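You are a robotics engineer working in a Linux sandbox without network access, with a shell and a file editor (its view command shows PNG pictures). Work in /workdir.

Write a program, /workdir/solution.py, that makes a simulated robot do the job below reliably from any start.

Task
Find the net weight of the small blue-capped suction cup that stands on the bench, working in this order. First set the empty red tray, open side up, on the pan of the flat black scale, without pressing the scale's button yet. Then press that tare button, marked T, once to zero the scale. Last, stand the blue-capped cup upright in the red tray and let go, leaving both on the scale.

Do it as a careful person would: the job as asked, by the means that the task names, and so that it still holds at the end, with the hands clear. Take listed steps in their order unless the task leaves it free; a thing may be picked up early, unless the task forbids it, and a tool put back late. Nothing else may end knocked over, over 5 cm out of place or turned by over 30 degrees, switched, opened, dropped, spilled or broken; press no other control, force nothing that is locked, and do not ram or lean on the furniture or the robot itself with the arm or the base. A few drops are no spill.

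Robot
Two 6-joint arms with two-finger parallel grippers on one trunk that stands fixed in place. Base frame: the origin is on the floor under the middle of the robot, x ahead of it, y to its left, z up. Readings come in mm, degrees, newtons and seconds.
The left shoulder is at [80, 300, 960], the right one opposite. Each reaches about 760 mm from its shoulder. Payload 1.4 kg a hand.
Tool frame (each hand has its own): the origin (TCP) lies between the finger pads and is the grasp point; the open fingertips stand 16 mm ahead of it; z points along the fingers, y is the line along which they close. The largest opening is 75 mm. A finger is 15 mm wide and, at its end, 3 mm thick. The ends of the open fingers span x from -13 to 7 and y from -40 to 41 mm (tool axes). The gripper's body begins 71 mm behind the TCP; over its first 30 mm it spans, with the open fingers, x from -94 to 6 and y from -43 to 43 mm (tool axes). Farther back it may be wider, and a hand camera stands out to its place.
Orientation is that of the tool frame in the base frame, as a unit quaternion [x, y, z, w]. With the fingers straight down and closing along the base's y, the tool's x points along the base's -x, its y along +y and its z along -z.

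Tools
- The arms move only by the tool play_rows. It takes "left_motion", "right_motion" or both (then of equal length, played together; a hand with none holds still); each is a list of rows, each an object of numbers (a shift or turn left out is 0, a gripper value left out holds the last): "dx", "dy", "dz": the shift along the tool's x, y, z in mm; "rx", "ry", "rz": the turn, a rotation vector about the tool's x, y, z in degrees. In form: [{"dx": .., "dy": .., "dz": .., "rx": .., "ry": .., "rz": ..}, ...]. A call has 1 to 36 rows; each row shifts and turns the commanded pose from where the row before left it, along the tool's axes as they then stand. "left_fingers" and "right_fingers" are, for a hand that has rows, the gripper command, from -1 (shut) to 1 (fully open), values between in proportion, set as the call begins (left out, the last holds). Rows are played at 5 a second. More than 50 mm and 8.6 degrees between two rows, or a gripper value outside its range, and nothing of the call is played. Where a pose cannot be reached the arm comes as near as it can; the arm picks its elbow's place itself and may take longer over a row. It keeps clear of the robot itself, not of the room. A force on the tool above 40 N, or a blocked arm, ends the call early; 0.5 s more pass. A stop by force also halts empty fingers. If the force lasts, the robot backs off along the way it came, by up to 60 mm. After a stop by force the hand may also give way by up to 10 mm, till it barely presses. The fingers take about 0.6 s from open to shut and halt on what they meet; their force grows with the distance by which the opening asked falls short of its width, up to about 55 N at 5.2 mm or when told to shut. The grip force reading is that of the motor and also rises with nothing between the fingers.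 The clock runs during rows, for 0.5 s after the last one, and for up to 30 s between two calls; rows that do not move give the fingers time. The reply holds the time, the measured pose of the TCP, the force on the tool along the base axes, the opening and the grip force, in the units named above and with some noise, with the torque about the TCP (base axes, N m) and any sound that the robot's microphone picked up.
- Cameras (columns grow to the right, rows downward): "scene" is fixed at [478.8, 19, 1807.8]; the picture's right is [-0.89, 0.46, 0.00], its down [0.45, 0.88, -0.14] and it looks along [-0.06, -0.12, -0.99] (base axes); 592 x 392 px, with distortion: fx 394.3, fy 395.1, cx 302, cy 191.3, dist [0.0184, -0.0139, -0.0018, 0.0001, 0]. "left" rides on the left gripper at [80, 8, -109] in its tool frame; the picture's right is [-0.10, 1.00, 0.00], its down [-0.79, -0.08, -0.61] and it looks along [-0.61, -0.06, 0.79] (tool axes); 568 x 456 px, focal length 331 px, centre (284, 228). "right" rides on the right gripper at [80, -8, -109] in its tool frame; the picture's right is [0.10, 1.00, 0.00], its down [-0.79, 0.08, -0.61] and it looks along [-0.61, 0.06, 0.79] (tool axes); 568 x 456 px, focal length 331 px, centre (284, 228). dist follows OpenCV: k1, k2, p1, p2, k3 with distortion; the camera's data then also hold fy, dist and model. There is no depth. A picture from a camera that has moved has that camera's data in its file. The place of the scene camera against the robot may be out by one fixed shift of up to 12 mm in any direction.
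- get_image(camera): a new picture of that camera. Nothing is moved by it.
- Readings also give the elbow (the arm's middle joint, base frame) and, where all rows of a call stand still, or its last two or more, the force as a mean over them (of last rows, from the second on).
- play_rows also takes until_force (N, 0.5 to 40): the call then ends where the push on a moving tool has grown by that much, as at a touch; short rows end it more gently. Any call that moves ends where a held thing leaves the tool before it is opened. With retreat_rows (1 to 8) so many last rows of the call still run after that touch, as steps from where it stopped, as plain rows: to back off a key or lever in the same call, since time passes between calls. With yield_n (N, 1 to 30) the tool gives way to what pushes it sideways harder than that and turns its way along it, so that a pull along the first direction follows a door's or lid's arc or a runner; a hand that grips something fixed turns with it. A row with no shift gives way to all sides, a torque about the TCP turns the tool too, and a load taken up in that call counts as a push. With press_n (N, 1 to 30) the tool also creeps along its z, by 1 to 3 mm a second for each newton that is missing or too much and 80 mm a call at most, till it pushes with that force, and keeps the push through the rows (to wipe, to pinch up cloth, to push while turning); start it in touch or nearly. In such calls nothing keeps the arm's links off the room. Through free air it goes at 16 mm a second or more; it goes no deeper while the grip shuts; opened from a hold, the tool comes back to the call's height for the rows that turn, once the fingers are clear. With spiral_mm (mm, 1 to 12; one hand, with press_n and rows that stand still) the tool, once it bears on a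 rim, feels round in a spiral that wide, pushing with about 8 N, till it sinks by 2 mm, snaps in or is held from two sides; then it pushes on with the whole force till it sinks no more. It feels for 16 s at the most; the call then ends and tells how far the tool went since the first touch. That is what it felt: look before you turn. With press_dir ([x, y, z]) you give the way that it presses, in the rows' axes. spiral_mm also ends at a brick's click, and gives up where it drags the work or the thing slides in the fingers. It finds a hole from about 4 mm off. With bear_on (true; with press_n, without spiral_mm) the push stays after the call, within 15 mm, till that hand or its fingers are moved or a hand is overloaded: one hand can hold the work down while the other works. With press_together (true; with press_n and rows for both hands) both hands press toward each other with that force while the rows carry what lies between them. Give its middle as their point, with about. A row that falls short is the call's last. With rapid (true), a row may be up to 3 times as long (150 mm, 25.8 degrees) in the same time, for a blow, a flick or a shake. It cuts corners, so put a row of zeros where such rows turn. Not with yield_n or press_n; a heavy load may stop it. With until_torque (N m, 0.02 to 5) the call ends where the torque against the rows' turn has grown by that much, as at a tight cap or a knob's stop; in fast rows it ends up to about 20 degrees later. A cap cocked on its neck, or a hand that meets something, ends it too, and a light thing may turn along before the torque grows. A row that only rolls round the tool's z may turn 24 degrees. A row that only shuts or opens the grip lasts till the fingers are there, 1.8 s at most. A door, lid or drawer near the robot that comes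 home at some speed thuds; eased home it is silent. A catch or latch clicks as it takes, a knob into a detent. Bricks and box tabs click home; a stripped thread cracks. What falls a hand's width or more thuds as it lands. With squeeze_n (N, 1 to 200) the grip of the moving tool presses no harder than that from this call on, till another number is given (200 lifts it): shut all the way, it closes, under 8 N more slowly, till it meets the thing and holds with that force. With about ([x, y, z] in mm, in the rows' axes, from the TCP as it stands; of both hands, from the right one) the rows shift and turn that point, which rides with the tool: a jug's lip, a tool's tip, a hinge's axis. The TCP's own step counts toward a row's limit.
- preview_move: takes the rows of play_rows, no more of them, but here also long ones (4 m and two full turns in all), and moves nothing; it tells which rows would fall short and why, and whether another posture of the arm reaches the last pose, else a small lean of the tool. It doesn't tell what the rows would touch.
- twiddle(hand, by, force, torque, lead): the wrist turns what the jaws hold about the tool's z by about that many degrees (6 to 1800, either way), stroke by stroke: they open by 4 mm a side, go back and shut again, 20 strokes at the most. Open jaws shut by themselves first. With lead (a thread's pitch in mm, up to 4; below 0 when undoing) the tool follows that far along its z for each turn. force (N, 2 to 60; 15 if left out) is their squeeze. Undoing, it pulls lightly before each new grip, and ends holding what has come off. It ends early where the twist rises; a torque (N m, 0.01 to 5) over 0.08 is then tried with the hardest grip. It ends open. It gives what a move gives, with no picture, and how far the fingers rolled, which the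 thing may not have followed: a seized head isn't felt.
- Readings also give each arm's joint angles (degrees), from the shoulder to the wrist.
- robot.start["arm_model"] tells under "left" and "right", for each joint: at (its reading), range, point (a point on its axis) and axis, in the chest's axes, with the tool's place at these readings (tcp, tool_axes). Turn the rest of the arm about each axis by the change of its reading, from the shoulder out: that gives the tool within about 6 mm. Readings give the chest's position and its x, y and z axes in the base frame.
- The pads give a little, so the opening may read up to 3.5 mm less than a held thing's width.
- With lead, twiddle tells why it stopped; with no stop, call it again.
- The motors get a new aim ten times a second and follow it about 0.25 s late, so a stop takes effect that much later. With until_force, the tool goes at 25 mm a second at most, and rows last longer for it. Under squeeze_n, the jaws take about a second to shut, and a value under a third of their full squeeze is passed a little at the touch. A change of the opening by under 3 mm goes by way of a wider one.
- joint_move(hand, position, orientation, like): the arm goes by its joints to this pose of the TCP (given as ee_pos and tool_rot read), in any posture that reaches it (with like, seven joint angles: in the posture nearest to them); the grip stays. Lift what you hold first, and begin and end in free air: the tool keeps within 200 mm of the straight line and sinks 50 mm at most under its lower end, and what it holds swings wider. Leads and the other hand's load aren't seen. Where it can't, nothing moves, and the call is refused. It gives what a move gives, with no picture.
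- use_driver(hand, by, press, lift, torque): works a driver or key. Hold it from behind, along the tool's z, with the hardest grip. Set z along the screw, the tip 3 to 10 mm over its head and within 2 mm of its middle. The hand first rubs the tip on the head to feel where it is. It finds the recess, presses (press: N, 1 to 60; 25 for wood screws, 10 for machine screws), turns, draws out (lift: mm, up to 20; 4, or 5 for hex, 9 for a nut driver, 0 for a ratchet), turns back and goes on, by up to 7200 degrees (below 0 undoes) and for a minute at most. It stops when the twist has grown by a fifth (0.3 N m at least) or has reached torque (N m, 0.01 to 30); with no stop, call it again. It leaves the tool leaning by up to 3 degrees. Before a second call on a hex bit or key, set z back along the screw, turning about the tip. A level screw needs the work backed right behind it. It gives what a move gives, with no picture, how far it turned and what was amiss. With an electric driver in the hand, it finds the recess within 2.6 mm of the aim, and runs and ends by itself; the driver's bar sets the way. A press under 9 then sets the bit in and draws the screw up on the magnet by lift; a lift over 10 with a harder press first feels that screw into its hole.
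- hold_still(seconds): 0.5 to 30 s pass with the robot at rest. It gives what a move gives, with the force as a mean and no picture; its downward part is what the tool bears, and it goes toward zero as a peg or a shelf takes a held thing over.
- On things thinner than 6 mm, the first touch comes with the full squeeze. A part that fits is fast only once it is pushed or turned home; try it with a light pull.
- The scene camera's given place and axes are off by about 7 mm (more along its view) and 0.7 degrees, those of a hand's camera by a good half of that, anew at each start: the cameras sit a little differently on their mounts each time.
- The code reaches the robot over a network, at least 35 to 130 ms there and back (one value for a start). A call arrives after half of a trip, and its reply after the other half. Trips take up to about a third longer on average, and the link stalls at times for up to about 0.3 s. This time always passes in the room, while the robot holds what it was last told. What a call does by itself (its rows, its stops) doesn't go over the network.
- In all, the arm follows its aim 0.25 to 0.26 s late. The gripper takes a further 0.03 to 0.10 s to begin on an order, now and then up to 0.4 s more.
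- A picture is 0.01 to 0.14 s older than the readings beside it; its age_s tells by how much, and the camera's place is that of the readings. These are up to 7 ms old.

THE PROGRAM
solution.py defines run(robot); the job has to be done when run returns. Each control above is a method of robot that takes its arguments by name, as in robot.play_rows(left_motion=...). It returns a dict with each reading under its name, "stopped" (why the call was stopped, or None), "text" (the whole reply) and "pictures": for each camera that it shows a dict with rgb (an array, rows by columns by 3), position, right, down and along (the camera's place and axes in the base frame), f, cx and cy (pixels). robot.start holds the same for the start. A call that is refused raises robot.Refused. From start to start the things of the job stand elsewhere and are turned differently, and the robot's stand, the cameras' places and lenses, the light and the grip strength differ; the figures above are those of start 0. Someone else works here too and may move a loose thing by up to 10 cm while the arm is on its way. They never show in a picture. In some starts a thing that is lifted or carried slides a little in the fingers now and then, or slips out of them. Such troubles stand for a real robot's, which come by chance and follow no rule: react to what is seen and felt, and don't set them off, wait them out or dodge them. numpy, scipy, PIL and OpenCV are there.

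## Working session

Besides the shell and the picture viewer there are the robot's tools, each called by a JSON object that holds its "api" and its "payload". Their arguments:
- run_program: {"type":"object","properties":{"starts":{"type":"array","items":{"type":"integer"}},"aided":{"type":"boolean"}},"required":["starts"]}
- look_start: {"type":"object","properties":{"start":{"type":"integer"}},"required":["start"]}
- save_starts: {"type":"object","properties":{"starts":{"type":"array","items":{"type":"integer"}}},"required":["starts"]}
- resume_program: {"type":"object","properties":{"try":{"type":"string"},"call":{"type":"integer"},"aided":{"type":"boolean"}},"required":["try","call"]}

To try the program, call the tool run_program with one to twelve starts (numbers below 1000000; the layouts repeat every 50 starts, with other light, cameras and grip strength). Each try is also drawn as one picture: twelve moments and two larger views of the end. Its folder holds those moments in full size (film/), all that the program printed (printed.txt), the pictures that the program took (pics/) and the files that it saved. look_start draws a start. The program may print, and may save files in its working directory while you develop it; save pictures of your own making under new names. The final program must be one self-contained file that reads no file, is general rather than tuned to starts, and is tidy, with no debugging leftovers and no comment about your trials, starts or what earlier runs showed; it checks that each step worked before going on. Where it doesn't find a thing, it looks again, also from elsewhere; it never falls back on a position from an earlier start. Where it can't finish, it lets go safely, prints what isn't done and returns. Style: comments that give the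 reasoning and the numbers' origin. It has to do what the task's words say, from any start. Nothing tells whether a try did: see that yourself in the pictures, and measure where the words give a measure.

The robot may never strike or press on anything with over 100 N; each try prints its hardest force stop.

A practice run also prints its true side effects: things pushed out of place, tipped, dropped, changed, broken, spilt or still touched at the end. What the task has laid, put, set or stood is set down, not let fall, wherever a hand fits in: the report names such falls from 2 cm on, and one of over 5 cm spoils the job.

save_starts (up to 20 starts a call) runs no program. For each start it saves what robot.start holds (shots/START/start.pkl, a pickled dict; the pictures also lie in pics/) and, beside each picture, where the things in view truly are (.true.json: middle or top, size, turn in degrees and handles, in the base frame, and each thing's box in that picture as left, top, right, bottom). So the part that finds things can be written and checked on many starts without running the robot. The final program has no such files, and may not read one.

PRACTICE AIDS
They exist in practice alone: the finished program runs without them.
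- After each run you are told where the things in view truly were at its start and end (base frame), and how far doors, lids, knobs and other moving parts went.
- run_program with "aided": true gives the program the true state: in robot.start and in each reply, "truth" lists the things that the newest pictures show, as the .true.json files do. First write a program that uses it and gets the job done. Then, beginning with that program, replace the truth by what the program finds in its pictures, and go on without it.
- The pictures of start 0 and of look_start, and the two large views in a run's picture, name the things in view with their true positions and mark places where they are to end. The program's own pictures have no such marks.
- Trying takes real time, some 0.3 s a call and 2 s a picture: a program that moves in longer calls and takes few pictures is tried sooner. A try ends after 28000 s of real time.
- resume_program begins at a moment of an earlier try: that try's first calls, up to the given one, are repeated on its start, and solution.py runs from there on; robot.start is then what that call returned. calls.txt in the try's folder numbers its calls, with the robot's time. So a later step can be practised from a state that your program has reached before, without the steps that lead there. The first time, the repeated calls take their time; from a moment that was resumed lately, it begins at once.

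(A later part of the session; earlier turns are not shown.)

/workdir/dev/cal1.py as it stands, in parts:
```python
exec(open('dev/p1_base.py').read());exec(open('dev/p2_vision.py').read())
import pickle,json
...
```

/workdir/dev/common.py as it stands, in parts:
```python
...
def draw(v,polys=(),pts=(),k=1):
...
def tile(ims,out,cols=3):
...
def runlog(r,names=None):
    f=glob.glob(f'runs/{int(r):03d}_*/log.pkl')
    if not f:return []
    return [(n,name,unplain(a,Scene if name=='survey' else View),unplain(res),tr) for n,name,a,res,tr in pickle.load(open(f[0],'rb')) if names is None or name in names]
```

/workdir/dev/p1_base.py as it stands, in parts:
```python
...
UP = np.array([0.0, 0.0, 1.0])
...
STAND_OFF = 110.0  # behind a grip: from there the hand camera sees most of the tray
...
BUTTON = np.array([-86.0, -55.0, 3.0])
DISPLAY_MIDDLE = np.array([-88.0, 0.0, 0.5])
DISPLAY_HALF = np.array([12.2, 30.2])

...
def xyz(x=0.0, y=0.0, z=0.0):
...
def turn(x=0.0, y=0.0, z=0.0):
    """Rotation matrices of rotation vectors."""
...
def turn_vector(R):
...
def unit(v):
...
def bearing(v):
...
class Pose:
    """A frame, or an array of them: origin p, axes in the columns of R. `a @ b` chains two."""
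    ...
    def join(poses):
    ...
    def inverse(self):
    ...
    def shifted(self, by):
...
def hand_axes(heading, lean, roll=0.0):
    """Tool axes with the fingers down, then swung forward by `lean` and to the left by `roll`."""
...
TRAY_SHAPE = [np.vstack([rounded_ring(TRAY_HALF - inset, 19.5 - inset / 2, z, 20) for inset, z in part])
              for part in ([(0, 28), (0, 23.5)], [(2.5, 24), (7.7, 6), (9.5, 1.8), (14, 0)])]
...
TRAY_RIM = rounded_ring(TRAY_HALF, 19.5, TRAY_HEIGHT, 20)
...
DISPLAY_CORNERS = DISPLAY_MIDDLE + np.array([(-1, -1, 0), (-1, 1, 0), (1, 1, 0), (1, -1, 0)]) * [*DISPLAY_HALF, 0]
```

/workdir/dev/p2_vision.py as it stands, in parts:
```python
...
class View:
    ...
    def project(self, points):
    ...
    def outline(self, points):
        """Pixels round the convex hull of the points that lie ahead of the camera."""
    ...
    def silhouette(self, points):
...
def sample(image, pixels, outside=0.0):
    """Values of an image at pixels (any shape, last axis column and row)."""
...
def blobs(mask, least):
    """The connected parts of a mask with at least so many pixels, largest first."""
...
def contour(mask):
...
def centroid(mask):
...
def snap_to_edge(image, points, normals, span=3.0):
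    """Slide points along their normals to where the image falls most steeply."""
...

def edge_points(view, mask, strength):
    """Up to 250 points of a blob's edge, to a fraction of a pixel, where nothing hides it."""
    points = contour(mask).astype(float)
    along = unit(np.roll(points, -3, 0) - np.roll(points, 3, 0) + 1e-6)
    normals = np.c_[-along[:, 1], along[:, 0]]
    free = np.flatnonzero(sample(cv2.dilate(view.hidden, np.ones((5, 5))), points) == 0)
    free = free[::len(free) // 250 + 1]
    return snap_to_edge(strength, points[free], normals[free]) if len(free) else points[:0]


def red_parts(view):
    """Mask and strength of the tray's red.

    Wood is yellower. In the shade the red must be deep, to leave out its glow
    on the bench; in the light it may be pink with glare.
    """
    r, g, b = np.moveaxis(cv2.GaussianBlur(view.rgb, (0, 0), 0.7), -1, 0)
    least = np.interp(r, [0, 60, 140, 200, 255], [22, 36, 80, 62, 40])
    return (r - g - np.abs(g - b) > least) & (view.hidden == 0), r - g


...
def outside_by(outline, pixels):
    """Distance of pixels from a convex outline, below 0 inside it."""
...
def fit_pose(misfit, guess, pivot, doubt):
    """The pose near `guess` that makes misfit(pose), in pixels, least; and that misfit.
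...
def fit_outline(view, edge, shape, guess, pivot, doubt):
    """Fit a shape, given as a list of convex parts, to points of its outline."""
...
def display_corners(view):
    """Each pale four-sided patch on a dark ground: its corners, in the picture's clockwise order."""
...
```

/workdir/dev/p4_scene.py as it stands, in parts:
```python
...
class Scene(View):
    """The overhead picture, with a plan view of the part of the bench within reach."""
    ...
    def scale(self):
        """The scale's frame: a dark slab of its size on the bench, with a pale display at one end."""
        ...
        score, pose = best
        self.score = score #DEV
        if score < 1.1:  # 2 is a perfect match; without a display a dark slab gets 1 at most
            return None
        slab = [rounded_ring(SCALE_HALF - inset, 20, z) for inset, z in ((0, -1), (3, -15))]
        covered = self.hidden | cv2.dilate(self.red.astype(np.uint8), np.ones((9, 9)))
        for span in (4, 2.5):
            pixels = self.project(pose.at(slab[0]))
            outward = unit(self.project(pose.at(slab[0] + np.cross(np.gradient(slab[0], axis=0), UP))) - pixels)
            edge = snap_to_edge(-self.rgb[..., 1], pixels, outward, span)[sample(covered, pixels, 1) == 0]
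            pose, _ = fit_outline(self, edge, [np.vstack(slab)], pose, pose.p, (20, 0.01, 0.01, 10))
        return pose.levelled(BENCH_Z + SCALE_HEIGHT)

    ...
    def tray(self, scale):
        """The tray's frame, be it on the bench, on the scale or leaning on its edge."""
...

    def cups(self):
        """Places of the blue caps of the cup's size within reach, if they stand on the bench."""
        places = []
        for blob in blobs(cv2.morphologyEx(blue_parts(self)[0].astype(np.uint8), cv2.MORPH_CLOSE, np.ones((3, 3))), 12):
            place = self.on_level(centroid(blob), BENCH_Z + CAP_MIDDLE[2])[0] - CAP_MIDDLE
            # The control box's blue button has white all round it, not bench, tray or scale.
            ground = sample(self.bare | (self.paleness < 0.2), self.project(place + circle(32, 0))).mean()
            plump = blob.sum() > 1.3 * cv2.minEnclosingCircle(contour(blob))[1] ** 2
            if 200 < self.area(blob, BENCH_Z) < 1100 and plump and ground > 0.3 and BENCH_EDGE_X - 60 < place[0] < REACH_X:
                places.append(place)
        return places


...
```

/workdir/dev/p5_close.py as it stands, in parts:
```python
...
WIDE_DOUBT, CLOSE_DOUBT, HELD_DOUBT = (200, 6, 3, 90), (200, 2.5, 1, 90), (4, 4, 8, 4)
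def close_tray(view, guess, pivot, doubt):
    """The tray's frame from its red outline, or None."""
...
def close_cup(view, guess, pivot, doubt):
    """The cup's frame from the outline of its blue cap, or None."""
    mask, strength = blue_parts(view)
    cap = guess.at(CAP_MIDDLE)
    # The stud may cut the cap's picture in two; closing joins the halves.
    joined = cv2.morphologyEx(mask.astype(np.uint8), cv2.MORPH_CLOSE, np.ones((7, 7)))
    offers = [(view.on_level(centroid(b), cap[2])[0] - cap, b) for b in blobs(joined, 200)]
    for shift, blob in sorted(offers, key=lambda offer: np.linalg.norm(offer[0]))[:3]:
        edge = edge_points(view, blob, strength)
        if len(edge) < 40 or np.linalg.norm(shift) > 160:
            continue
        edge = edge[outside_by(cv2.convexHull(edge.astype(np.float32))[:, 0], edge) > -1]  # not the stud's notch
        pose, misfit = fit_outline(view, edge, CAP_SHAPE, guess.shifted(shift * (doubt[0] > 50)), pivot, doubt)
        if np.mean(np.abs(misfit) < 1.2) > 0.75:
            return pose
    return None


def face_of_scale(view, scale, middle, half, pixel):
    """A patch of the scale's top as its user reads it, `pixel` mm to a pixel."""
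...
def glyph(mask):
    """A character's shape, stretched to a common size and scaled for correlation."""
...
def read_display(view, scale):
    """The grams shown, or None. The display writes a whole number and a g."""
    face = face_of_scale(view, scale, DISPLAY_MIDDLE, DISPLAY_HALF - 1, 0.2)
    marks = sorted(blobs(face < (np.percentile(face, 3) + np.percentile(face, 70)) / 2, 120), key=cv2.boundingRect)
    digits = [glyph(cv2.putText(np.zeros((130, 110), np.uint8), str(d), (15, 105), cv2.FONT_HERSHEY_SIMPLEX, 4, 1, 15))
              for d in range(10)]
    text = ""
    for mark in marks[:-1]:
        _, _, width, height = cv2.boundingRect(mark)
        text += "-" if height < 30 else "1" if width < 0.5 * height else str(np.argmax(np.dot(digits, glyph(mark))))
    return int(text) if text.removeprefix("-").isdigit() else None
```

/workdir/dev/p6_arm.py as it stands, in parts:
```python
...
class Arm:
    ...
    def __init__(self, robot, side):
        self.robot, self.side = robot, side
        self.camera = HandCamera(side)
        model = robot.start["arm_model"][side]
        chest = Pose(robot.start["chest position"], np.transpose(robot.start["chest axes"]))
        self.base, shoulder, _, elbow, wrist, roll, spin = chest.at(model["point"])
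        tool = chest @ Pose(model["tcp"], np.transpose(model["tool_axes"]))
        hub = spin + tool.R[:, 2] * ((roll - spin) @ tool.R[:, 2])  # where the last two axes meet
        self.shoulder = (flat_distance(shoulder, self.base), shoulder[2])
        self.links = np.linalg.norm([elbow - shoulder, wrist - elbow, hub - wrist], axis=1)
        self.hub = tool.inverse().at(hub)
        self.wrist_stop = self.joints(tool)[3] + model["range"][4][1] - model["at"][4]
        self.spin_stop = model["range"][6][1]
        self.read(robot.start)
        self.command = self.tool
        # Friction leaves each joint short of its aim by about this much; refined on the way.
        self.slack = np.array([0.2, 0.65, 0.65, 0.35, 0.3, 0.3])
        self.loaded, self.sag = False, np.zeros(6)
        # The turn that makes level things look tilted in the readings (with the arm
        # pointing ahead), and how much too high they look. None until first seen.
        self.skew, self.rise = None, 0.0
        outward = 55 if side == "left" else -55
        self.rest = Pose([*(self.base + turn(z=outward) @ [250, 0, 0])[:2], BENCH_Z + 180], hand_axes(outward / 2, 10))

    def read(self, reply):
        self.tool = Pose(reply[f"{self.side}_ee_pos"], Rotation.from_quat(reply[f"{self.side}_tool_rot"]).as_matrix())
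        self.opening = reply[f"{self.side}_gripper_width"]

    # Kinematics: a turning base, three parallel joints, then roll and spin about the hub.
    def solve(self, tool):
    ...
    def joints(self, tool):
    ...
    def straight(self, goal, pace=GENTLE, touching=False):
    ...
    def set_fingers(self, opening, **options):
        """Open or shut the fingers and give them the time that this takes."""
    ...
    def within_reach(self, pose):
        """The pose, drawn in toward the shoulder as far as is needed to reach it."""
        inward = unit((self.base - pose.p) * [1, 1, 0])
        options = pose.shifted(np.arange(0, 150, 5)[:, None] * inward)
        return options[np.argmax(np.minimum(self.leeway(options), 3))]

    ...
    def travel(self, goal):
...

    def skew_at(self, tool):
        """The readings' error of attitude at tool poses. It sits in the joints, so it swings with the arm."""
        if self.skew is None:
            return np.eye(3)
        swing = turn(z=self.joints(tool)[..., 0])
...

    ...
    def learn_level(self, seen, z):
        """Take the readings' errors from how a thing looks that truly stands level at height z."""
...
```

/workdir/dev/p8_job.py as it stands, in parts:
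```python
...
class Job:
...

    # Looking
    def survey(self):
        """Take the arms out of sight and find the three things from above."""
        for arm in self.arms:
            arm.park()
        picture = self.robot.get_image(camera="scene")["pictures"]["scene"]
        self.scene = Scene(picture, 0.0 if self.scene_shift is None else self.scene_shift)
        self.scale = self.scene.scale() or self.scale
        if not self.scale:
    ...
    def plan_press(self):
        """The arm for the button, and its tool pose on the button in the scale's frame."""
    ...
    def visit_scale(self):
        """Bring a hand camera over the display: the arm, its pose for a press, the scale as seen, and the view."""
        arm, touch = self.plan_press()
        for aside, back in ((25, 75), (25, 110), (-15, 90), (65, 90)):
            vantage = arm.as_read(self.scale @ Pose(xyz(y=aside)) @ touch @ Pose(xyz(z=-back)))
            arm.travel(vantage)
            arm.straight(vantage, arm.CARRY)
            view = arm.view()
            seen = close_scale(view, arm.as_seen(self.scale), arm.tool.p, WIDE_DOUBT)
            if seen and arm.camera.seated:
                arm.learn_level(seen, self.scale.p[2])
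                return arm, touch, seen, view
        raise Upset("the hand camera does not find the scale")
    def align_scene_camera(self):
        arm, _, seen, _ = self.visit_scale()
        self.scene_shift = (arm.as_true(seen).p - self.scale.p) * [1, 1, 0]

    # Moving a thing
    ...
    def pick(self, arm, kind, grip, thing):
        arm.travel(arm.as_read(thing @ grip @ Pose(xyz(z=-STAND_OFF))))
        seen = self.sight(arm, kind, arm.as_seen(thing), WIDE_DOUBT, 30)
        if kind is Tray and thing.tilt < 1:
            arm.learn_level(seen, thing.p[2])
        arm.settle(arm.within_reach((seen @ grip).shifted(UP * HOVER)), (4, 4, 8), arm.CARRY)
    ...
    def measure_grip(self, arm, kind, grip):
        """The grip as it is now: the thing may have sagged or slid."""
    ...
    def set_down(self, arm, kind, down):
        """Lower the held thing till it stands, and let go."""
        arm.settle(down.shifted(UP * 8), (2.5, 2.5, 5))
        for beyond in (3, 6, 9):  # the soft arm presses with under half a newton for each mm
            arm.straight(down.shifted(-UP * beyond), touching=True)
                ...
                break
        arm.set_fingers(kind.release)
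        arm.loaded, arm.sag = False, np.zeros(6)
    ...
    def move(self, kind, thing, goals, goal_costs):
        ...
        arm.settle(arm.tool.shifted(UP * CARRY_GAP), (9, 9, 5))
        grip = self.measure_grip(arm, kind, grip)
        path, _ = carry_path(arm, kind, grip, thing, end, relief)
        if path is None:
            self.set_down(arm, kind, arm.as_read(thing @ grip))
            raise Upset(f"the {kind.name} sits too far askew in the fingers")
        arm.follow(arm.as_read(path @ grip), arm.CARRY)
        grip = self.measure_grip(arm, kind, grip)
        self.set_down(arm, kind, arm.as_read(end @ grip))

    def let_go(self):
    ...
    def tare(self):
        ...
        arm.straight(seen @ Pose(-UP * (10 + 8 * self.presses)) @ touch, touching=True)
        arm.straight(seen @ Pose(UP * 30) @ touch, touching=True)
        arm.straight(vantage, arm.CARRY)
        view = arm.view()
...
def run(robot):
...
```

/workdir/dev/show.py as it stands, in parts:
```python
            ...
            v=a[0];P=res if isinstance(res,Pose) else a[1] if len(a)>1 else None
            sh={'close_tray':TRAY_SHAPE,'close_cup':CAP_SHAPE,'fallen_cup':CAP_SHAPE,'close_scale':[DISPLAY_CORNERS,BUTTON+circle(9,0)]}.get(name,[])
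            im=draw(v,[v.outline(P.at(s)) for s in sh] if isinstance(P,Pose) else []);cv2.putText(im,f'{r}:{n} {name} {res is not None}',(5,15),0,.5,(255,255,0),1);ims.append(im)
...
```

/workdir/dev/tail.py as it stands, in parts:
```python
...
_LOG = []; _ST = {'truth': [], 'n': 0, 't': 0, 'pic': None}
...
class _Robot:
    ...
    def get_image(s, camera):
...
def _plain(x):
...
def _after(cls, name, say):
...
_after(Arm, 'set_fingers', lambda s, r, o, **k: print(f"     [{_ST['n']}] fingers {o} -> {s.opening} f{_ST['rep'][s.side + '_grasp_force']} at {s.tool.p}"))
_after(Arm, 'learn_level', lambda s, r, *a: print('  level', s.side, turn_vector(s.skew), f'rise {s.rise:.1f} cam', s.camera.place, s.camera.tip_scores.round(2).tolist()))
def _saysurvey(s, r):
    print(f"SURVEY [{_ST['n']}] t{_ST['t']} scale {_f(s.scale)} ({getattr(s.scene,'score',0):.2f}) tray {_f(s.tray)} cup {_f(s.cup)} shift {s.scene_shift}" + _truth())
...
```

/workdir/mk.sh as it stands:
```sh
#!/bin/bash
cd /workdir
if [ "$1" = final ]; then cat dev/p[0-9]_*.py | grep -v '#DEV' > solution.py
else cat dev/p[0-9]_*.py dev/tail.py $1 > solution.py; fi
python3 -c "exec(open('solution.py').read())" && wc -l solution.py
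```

View /workdir/pics/a.png

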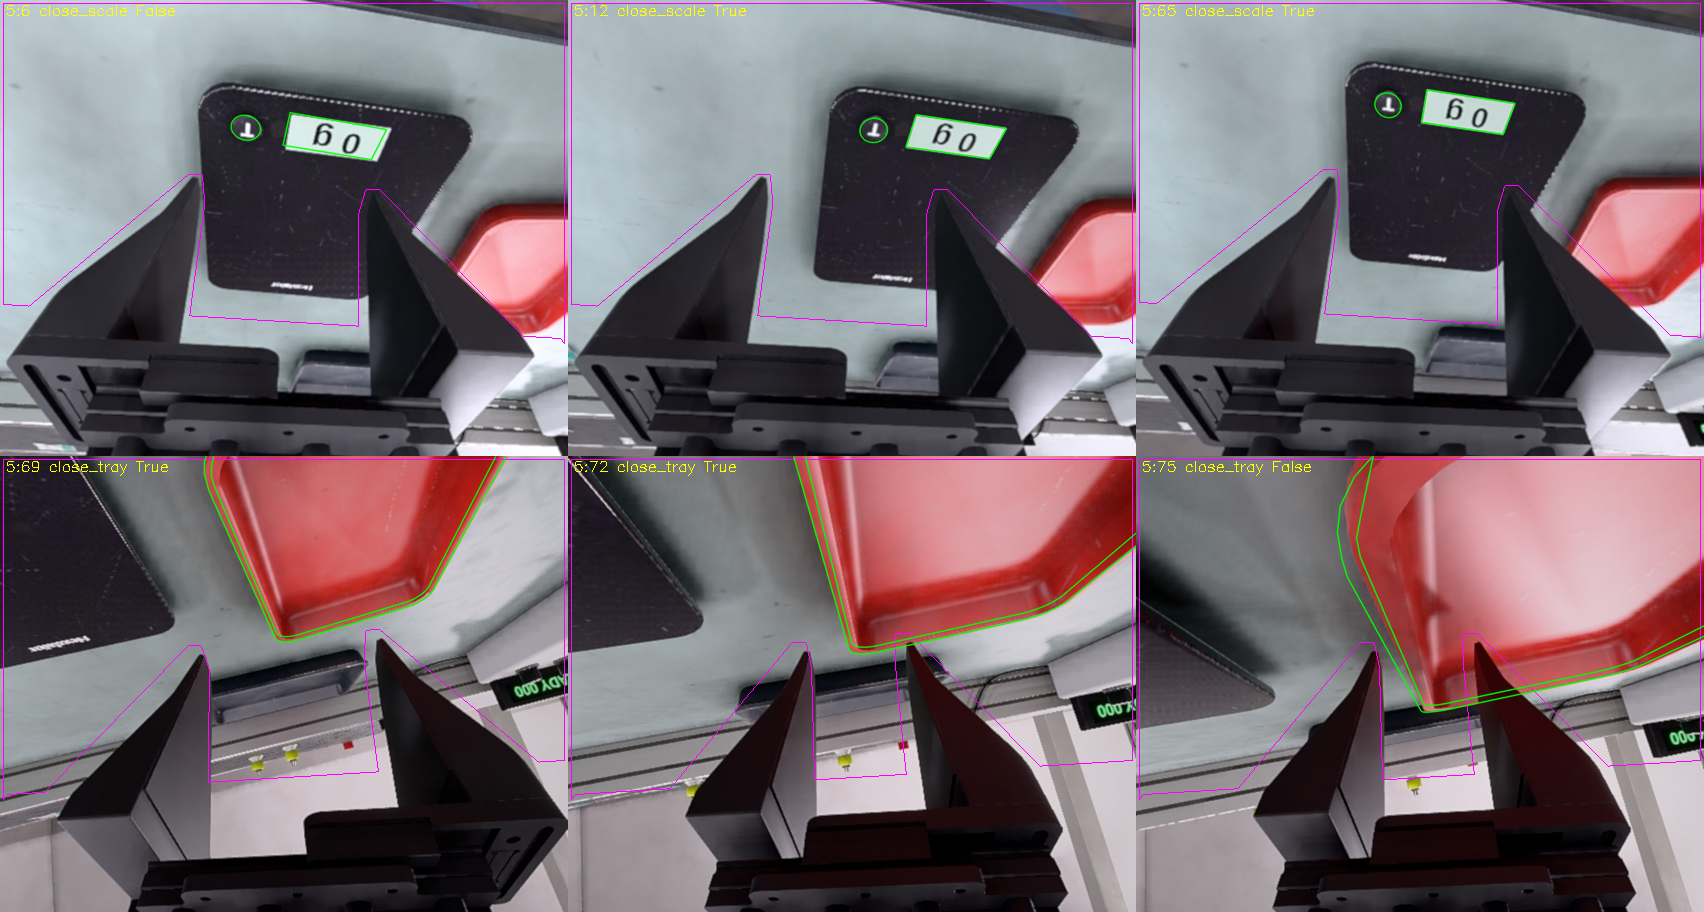

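```bash
cd /workdir; cat > dev/t4.py <<'E'
exec(open('dev/common.py').read())
ims=[];ims2=[]
letter = np.zeros((29, 29), np.float32);letter[5:9, 6:23] = letter[5:24, 12:17] = 1;letter = cv2.GaussianBlur(letter, (0, 0), 1)
for n,name,a,res,tr in runlog(5):
    if name=='close_scale' and n in(6,9,12,15,65,150,153,155,160,188):
        view,guess,pivot,doubt=a;expected = view.project(guess.at(DISPLAY_CORNERS))
        for quad in display_corners(view):
            quad = min((np.roll(quad, k, 0) for k in range(4)), key=lambda q: np.std(q - expected, axis=0).sum())
            pose, misfit = fit_pose(lambda p: (view.project(p.at(DISPLAY_CORNERS)) - quad).ravel(), guess, pivot, doubt)
            patch = face_of_scale(view, pose, BUTTON, (13, 13), 0.5)
            _, match, _, at = cv2.minMaxLoc(cv2.matchTemplate(patch, letter, cv2.TM_CCOEFF_NORMED))
            print(n,misfit,match,at,pose.p,pose.tilt)
            if abs(misfit).max()<4:ims.append(np.dstack([cv2.resize(patch,None,fx=4,fy=4,interpolation=0)]*3).astype(np.uint8))
        if n in(153,155):ims2.append(draw(view))
    if name=='read_display':ims.append(np.dstack([face_of_scale(a[0], a[1], DISPLAY_MIDDLE, DISPLAY_HALF - 1, 0.2)]*3).astype(np.uint8))
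tile(ims,'pics/a.png',5);tile(ims2,'pics/b.png',2)
E
python3 dev/t4.py
```

```text
6 [-0.04  0.06 -0.06  0.2   0.1  -0.19  0.01 -0.11] 0.959655225276947 (11, 16) [533.02 -66.03 850.34] 3.8111219924708704
6 [432.71   0.04  41.08   0.27   0.04  -0.29  -0.05 -33.51] 0.39591532945632935 (3, 16) [ 633.64 -115.21  844.71] 3.7823523971750204
9 [-0.05  0.09 -0.07  0.21  0.11 -0.19  0.02 -0.15] 0.9612640738487244 (10, 16) [533.63 -64.88 850.8 ] 3.8004986779729637
9 [-0.34 -0.85  0.43 -0.41 -3.43  0.7   0.52  0.62] 0.3906625509262085 (16, 14) [850.63 -42.65 746.15] 11.39017441359172
9 [ -0.22  -0.13  10.31   2.68   0.32  -0.19  -9.56 -10.3 ] 0.5610507726669312 (8, 0) [ 552.81 -100.41  809.68] 16.817965712760586
12 [-0.02  0.16 -0.05  0.13  0.11 -0.11 -0.03 -0.23] 0.966336727142334 (10, 15) [532.84 -68.89 849.32] 3.8931863863015694
12 [113.4    0.03 -45.48  -0.08  42.67   9.76  -0.01  -0.05] 0.42441490292549133 (3, 5) [735.11 -16.19 833.67] 0.7730666430823568
12 [-0.28 -0.8   0.31 -0.53 -2.25  0.7   2.68  0.66] 0.2806582748889923 (16, 0) [845.01 -23.32 757.12] 10.242871022015578
15 [ 0.04  0.19 -0.03  0.1   0.1  -0.14 -0.1  -0.2 ] 0.9549400210380554 (11, 16) [538.   -63.75 849.78] 3.9325237169780274
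15 [ -0.26  -0.54   1.62   0.84 -31.61  -0.4    0.02   0.16] 0.1608012467622757 (11, 24) [862.09 -78.82 753.61] 11.649175137794979
65 [-0.07  0.1  -0.04  0.2   0.08 -0.19  0.03 -0.15] 0.9595071077346802 (10, 15) [537.45 -64.5  850.21] 3.855075156581887
65 [  40.53   -0.2     0.12  -32.79 -147.84  -40.99   -0.03   -2.7 ] 0.2734810411930084 (23, 0) [658.7    9.76 846.08] 3.8317762280022487
65 [ -0.09  -0.14 -37.7    0.2    0.17 -48.38 -26.08 -52.21] 0.08943957090377808 (24, 24) [632.32 174.54 791.47] 8.853669292625254
150 [-0.05 -0.03 -0.08  0.06  0.08 -0.01  0.07 -0.03] 0.9583116173744202 (11, 15) [536.49 -65.38 851.15] 4.499530726764318
153 [-0.13 -0.14 -0.13  0.04  0.17  0.13  0.13  0.01] 0.9744749069213867 (11, 15) [534.46 -67.48 848.2 ] 4.325374597606926
155 [-0.07 -0.14 -0.12  0.04  0.18  0.11  0.04  0.04] 0.9732900857925415 (11, 15) [533.49 -67.13 847.49] 4.283463510787714
155 [ 0.13  0.1   0.25 -3.86 -0.19  0.2  -4.17 15.81] 0.9724043607711792 (14, 16) [534.95 -61.1  844.61] 4.510093091748307
155 [  0.07   0.06   5.99 -18.36   0.04   0.08  -3.1   27.72] 0.9135665893554688 (17, 23) [531.39 -48.71 842.03] 4.911656179932288
160 [ 0.   -0.04 -0.12  0.04  0.11  0.    0.02 -0.  ] 0.9525004625320435 (10, 15) [535.7  -64.4  852.09] 4.570276870088372
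160 [-0.07 -0.07  0.21 -1.24 -1.35  0.96  0.38  7.03] 0.9130345582962036 (14, 10) [536.65 -57.48 831.36] 6.447578494572238
188 [-0.01 -0.05 -0.1   0.05  0.09 -0.01  0.02  0.01] 0.9565244913101196 (10, 15) [536.7  -66.88 851.  ] 4.5044823442256
188 [ -0.     0.41   0.06  27.05  23.28   0.01 -10.61  -0.52] 0.19967497885227203 (0, 7) [624.32  44.52 845.94] 8.469128212082687
```

View /workdir/pics/a.png

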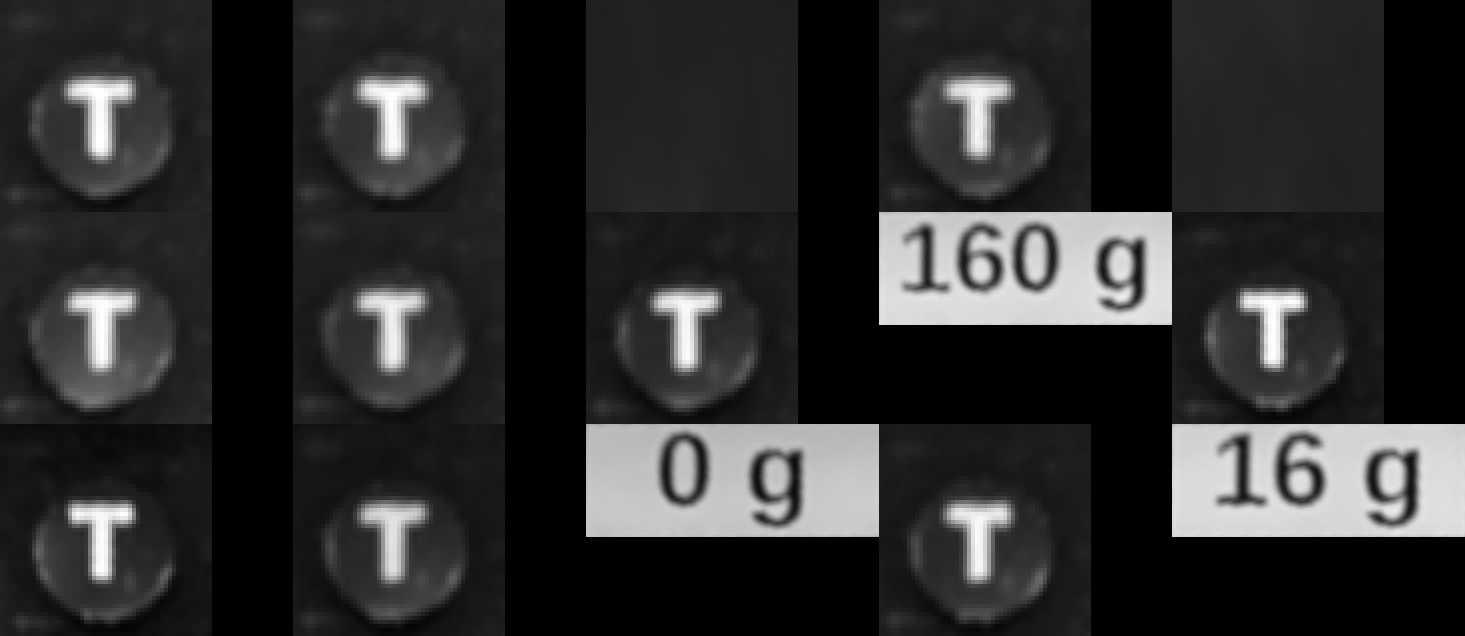

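View /workdir/pics/b.png

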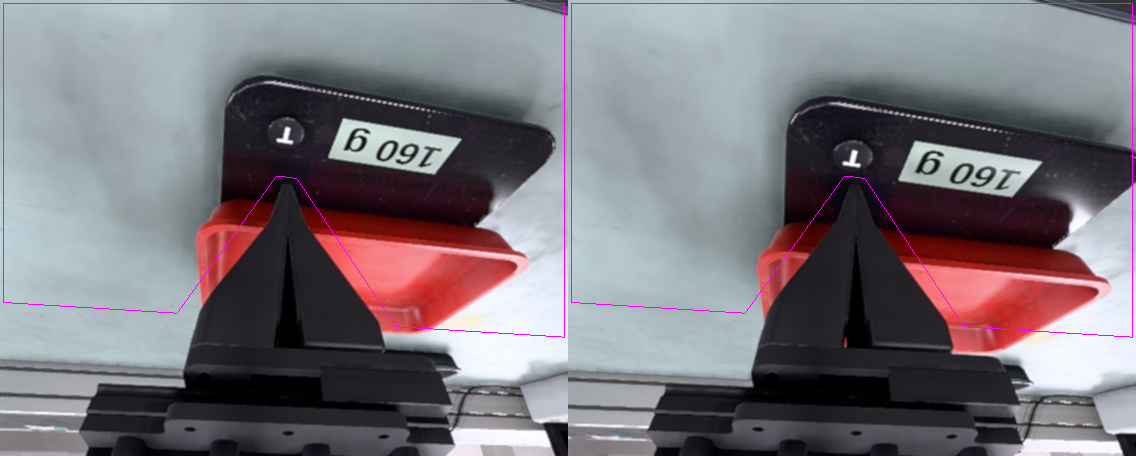

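```bash
cd /workdir/dev; fc-list 2>/dev/null | head; find / -name "*.ttf" 2>/dev/null | head -5
cat > ed.py <<'E'
def sub(f,a,b):
    s=open(f).read();assert s.count(a)==1,(f,a,s.count(a));open(f,'w').write(s.replace(a,b))
def between(f,a,b,new):
    s=open(f).read();i=s.index(a);j=s.index(b,i) if b else len(s);open(f,'w').write(s[:i]+new+s[j:])
E
python3 - <<'E'
from ed import *
sub('p1_base.py',"[-88.0, 0.0, 0.5]","[-86.3, 0.0, 0.5]")
sub('p1_base.py',"[12.2, 30.2]","[12.3, 30.5]")
between('p2_vision.py','def edge_points','def red_parts','''def edge_points(view, mask, strength):
    """Up to 250 points of a blob's edge, to a fraction of a pixel, where nothing hides it."""
    points = contour(mask).astype(float)
    along = unit(np.roll(points, -3, 0) - np.roll(points, 3, 0) + 1e-6)
    normals = np.c_[-along[:, 1], along[:, 0]]
    # At a true edge the colour ends within a few pixels; into glare it fades slowly.
    sharp = sample(strength, points + 4 * normals) < 0.55 * sample(strength, points - 2 * normals)
    kept = np.flatnonzero(sharp & (sample(cv2.dilate(view.hidden, np.ones((5, 5))), points) == 0))
    kept = kept[::len(kept) // 250 + 1]
    return snap_to_edge(strength, points[kept], normals[kept]) if len(kept) else points[:0]


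''')
between('p5_close.py','    digits = [glyph','    return int(text)','''    digits = [cv2.putText(np.zeros((130, 110), np.uint8), str(d), (15, 105), cv2.FONT_HERSHEY_SIMPLEX, 4, 1, 13)
              for d in range(10)]
    one = np.array([(25, 38), (50, 20), (50, 105), (23, 105), (75, 105)])  # this display's 1 has a foot
    digits[1] = cv2.polylines(np.zeros_like(digits[1]), [one], False, 1, 13)
    text = "".join("-" if cv2.boundingRect(mark)[3] < 30 else str(np.argmax([glyph(d) @ glyph(mark) for d in digits]))
                   for mark in marks[:-1])
''')
sub('p5_close.py',"guess.shifted(shift * (doubt[0] > 50)), pivot, doubt)","guess.shifted(shift * (doubt[0] > 50)), pivot, (*doubt[:3], 0.001))")
f='p6_arm.py'
between(f,"        # The turn that makes level","        outward =",'''        # By how much the readings are turned and shifted from the truth, with the arm
        # pointing ahead. The error sits in the joints, so it swings with the arm.
        self.skew, self.offset, self.calibrated = np.eye(3), np.zeros(3), False
''')
between(f,"    def skew_at",None,'''    def seat_camera(self):
        """Find the camera's seat, with the open fingertips before some bare stretch of bench."""
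        for heading, lean in itertools.product((0.5, 0, -0.5, -1), (30, 40, 20)):
            if self.camera.seated:
                return
            self.travel(Pose(self.rest.p, hand_axes(heading * self.rest.yaw, lean)))
            self.view()

    def look_at(self, place, aside=0.0):
        """A view with the place a little short of the fingertips; `aside` swings the hand round it."""
        self.seat_camera()
        axes = hand_axes(bearing(place - self.base) + aside, 25)
        self.travel(Pose(place, axes) @ Pose(xyz(z=-150)))
        return self.view()

    def error_at(self, tool):
        """What takes true frames near the tool into the frame of the readings."""
        swing = turn(z=self.joints(tool)[..., 0])
        return Pose(tool.p + swing @ self.offset, swing @ self.skew @ np.swapaxes(swing, -1, -2)) @ Pose(-tool.p)

    def as_read(self, tool):
        """What the readings must show for the tool to be truly at these poses."""
        return self.error_at(tool) @ tool

    def as_seen(self, thing):
        """Where a thing that truly has this frame appears from here."""
        return self.error_at(self.tool) @ thing

    def as_true(self, seen):
        return self.error_at(self.tool).inverse() @ seen

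    def calibrate(self, seen, thing):
        """Take the readings' errors from how a thing of known frame appears."""
        error, swing = seen @ thing.inverse(), turn(z=self.joints(self.tool)[0])
        self.skew, self.offset = swing.T @ error.R @ swing, (error.at(self.tool.p) - self.tool.p) @ swing
        self.calibrated = True


''')
sub(f,"np.arange(0, 150, 5)","np.arange(0, 500, 5)")
sub(f,'''        self.opening = reply[f"{self.side}_gripper_width"]
''','''        self.opening = reply[f"{self.side}_gripper_width"]
        self.heard = str(reply.get("heard", ""))
''')
sub('p4_scene.py','''    def cups(self):''','''    def held_tray(self, guess):
        """The frame of the tray near `guess` while an arm hides much of it, or None."""
        near = cv2.dilate(self.silhouette(guess.at(TRAY_RIM)), np.ones((21, 21)))
        pieces = [piece for piece in blobs(self.red, 60) if (piece & near).any()]
        edge = np.vstack([np.zeros((0, 2)), *(edge_points(self, piece, self.redness) for piece in pieces)])
        edge = edge[np.abs(outside_by(self.outline(guess.at(TRAY_RIM)), edge)) < 10]
        if len(edge) < 60:
            return None
        edge = edge[outside_by(cv2.convexHull(edge.astype(np.float32))[:, 0], edge) > -1.5]
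        pose, misfit = fit_outline(self, edge, TRAY_SHAPE, guess, guess.p, (10, 0.01, 0.001, 4))
        return pose if np.mean(np.abs(misfit) < 1.5) > 0.75 else None

    def cups(self):''')
f='p8_job.py'
sub(f,'''        picture = self.robot.get_image(camera="scene")["pictures"]["scene"]
        self.scene = Scene(picture, 0.0 if self.scene_shift is None else self.scene_shift)
''','''        self.scene = self.overhead()
''')
sub(f,'''    # Looking
''','''    # Looking
    def overhead(self):
        picture = self.robot.get_image(camera="scene")["pictures"]["scene"]
        return Scene(picture, 0.0 if self.scene_shift is None else self.scene_shift)

''')
sub(f,'''        arm, touch = self.plan_press()
''','''        arm, touch = self.plan_press()
        arm.seat_camera()
''')
sub(f,'''            arm.straight(vantage, arm.CARRY)
            view = arm.view()
''','''            view = arm.view()
''')
sub(f,'''            if seen and arm.camera.seated:
                arm.learn_level(seen, self.scale.p[2])
''','''            if seen:
                arm.calibrate(seen, self.scale)
''')
sub(f,'''        self.scene_shift = (arm.as_true(seen).p - self.scale.p) * [1, 1, 0]
''','''        # The scene camera is off by about twice as much as an arm, so most of their difference is its own.
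        self.scene_shift = (arm.as_read(arm.tool).p - arm.tool.p) * [0.75, 0.75, 0]
        arm.calibrate(seen, self.scale.shifted(self.scene_shift))
''')
sub(f,'''        arm.travel(arm.as_read(thing @ grip @ Pose(xyz(z=-STAND_OFF))))
''','''        arm.seat_camera()
        if kind is Cup and not arm.calibrated:
            seen = close_tray(arm.look_at(self.tray.p), self.tray, arm.tool.p, WIDE_DOUBT)
            if seen:
                arm.calibrate(seen, self.tray)
        arm.travel(arm.as_read(thing @ grip @ Pose(xyz(z=-STAND_OFF))))
''')
sub(f,"arm.learn_level(seen, thing.p[2])","arm.calibrate(seen, thing)")
sub(f,"WIDE_DOUBT, 30)","WIDE_DOUBT, 35)")
between(f,"        for beyond in (3, 6, 9)","        arm.set_fingers(kind.release)",'''        for beyond in (2, 6, 10):  # the soft arm presses with under half a newton for each mm
            arm.straight(down.shifted(-UP * beyond), touching=True)
            if arm.tool.p[2] < down.p[2] + 5:
                break
''')
sub(f,'''        grip = self.measure_grip(arm, kind, grip)
        self.set_down(arm, kind, arm.as_read(end @ grip))
''','''        grip = self.measure_grip(arm, kind, grip)
        down = arm.as_read(end @ grip)
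        if kind is Tray:  # from above, tray and scale are seen with the same error
            believed = arm.as_true(arm.tool @ grip.inverse())
            held = self.overhead().held_tray(believed) or believed
            print("  held tray", held.p - believed.p, held.yaw - believed.yaw) #DEV
            down = down.shifted((believed.p - held.p) * [1, 1, 0])
        self.set_down(arm, kind, down)
''')
sub(f,'''        arm.straight(seen @ Pose(UP * 30) @ touch, touching=True)
''','''        print("  heard", arm.heard) #DEV
        arm.straight(seen @ Pose(UP * 30) @ touch, touching=True)
''')
sub('tail.py',"""_after(Arm, 'learn_level', lambda s, r, *a: print('  level', s.side, turn_vector(s.skew), f'rise {s.rise:.1f} cam',""","""_after(Arm, 'calibrate', lambda s, r, *a: print('  calib', s.side, turn_vector(s.skew), f'offset {s.offset} cam',""")
sub('tail.py',"def _saysurvey","_after(Scene, 'held_tray', lambda s, r, g: _LOG.append((_ST['n'], 'held_tray', _plain([s, g]), _plain(r), _ST['truth'])))\ndef _saysurvey")
sub('common.py',"name=='survey'","name in('survey','held_tray')")
sub('show.py',"{'close_tray':TRAY_SHAPE,","{'close_tray':TRAY_SHAPE,'held_tray':TRAY_SHAPE,")
E
cd ..; cat > dev/replay.py <<'E'
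exec(open('dev/common.py').read())
import sys
quiet='-q' in sys.argv;args=[a for a in sys.argv[1:] if a!='-q']
names=args[0].split(',');tot=bad=0
for r in [x for a in args[1:] for x in (range(int(a.split('-')[0]),int(a.split('-')[-1])+1))]:
    for n,name,a,res,tr in runlog(r,names):
        new=globals()[name](*a);tot+=1;bad+=new is None
        f=lambda P:f'{P.p} y{P.yaw:.1f} t{P.tilt:.1f}' if isinstance(P,Pose) else str(P)
        same=(isinstance(new,Pose) and isinstance(res,Pose) and np.abs(new.p-res.p).max()<2.5) or (isinstance(new,int) and new==res)
        if not(quiet and same):print(r,n,name,'old',f(res),'new',f(new))
print(tot,'looks',bad,'none')
E
python3 dev/replay.py close_scale,read_display,close_tray,close_cup 5 | awk 'NR%2==0 || /None$/ || /read/'; ./mk.sh
```

```text
5 9 close_scale old None new [533.58 -64.12 848.4 ] y2.1 t4.0
5 15 close_scale old None new [537.48 -63.71 848.03] y2.2 t4.0
5 23 close_scale old None new [537.44 -63.69 848.48] y2.3 t4.3
5 29 close_scale old None new [537.43 -63.69 847.78] y2.0 t4.1
5 37 close_scale old None new [537.94 -65.58 848.18] y1.9 t4.0
5 43 close_scale old None new [536.95 -62.15 848.53] y2.3 t3.9
5 51 close_scale old None new [537.12 -63.7  848.21] y2.2 t4.0
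5 57 close_scale old None new [537.17 -62.3  849.2 ] y2.0 t4.2
5 65 close_scale old [538.44 -63.59 848.63] y2.4 t4.2 new [537.37 -63.73 847.81] y2.0 t4.1
5 72 close_tray old [581.55 135.63 824.22] y103.7 t5.5 new [581.55 135.63 824.22] y103.7 t5.6
5 81 close_tray old [581.44 135.11 828.66] y103.4 t5.2 new [581.45 135.11 828.67] y103.4 t5.2
5 86 close_tray old None new [576.84 136.8  824.29] y103.8 t5.6
5 95 close_tray old [582.16 135.9  824.1 ] y103.6 t5.4 new [582.16 135.9  824.1 ] y103.6 t5.4
5 101 close_tray old None new [577.01 134.66 826.2 ] y103.5 t5.7
5 110 close_tray old [581.98 136.52 824.38] y103.6 t5.3 new [581.97 136.52 824.37] y103.6 t5.3
5 121 close_tray old [581.34 134.87 828.87] y103.3 t5.2 new [581.27 134.85 828.87] y103.3 t5.2
5 127 close_tray old [576.45 137.6  824.54] y103.7 t5.5 new [576.52 137.53 824.55] y103.7 t5.5
5 136 close_tray old None new [574.63 139.66 842.96] y104.5 t6.4
5 150 close_scale old [537.13 -64.78 850.53] y2.0 t4.8 new [536.02 -65.06 849.6 ] y1.7 t4.6
5 150 read_display old 260 new -160
5 153 close_scale old None new [533.63 -67.04 847.08] y1.5 t4.4
5 160 close_scale old [536.8  -63.31 851.12] y2.2 t5.0 new [535.77 -63.51 850.15] y1.9 t4.8
5 160 read_display old 0 new 0
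5 165 close_cup old [520.77 313.71 832.8 ] y-3.2 t4.6 new [520.62 313.66 832.87] y0.0 t4.6
5 171 close_cup old [515.91 311.16 829.41] y-13.3 t5.3 new [516.41 311.03 829.33] y-10.6 t5.6
5 176 close_cup old [559.03 -57.07 871.02] y-28.9 t5.2 new [558.99 -57.02 871.03] y-29.3 t5.2
5 188 read_display old 26 new -16
1303 solution.py
```

```bash
cd /workdir/dev; python3 - <<'E'
from ed import *
between('p5_close.py','    marks = sorted(blobs(face','    digits =','''    marks = blobs(face < (np.percentile(face, 3) + np.percentile(face, 70)) / 2, 120)
    # Slivers of the dark frame lie along the patch's edges.
    marks = sorted((m for m in marks if (np.abs(centroid(m) / face.shape[::-1] - 0.5) < (0.46, 0.3)).all()), key=cv2.boundingRect)
''')
E
cd ..; python3 dev/replay.py read_display 5; ./mk.sh
cat > brief.sh <<'E'
#!/bin/bash
# brief.sh run...  : the main lines of each run
for r in "$@"; do d=$(ls -d /workdir/runs/$(printf %03d $r)_*); echo "== $d"
grep -E "PLAN|Looking|!!|None [0-9]|Done|done|END|Error|read_disp|Traceback|held tray" $d/printed.txt | sed 's/ TRUE.*//' | cut -c1-170; done
E
chmod +x brief.sh
```

```text
5 150 read_display old 260 new 160
5 160 read_display old 0 new 0
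5 188 read_display old 26 new 16
3 looks 0 none
1305 solution.py
```

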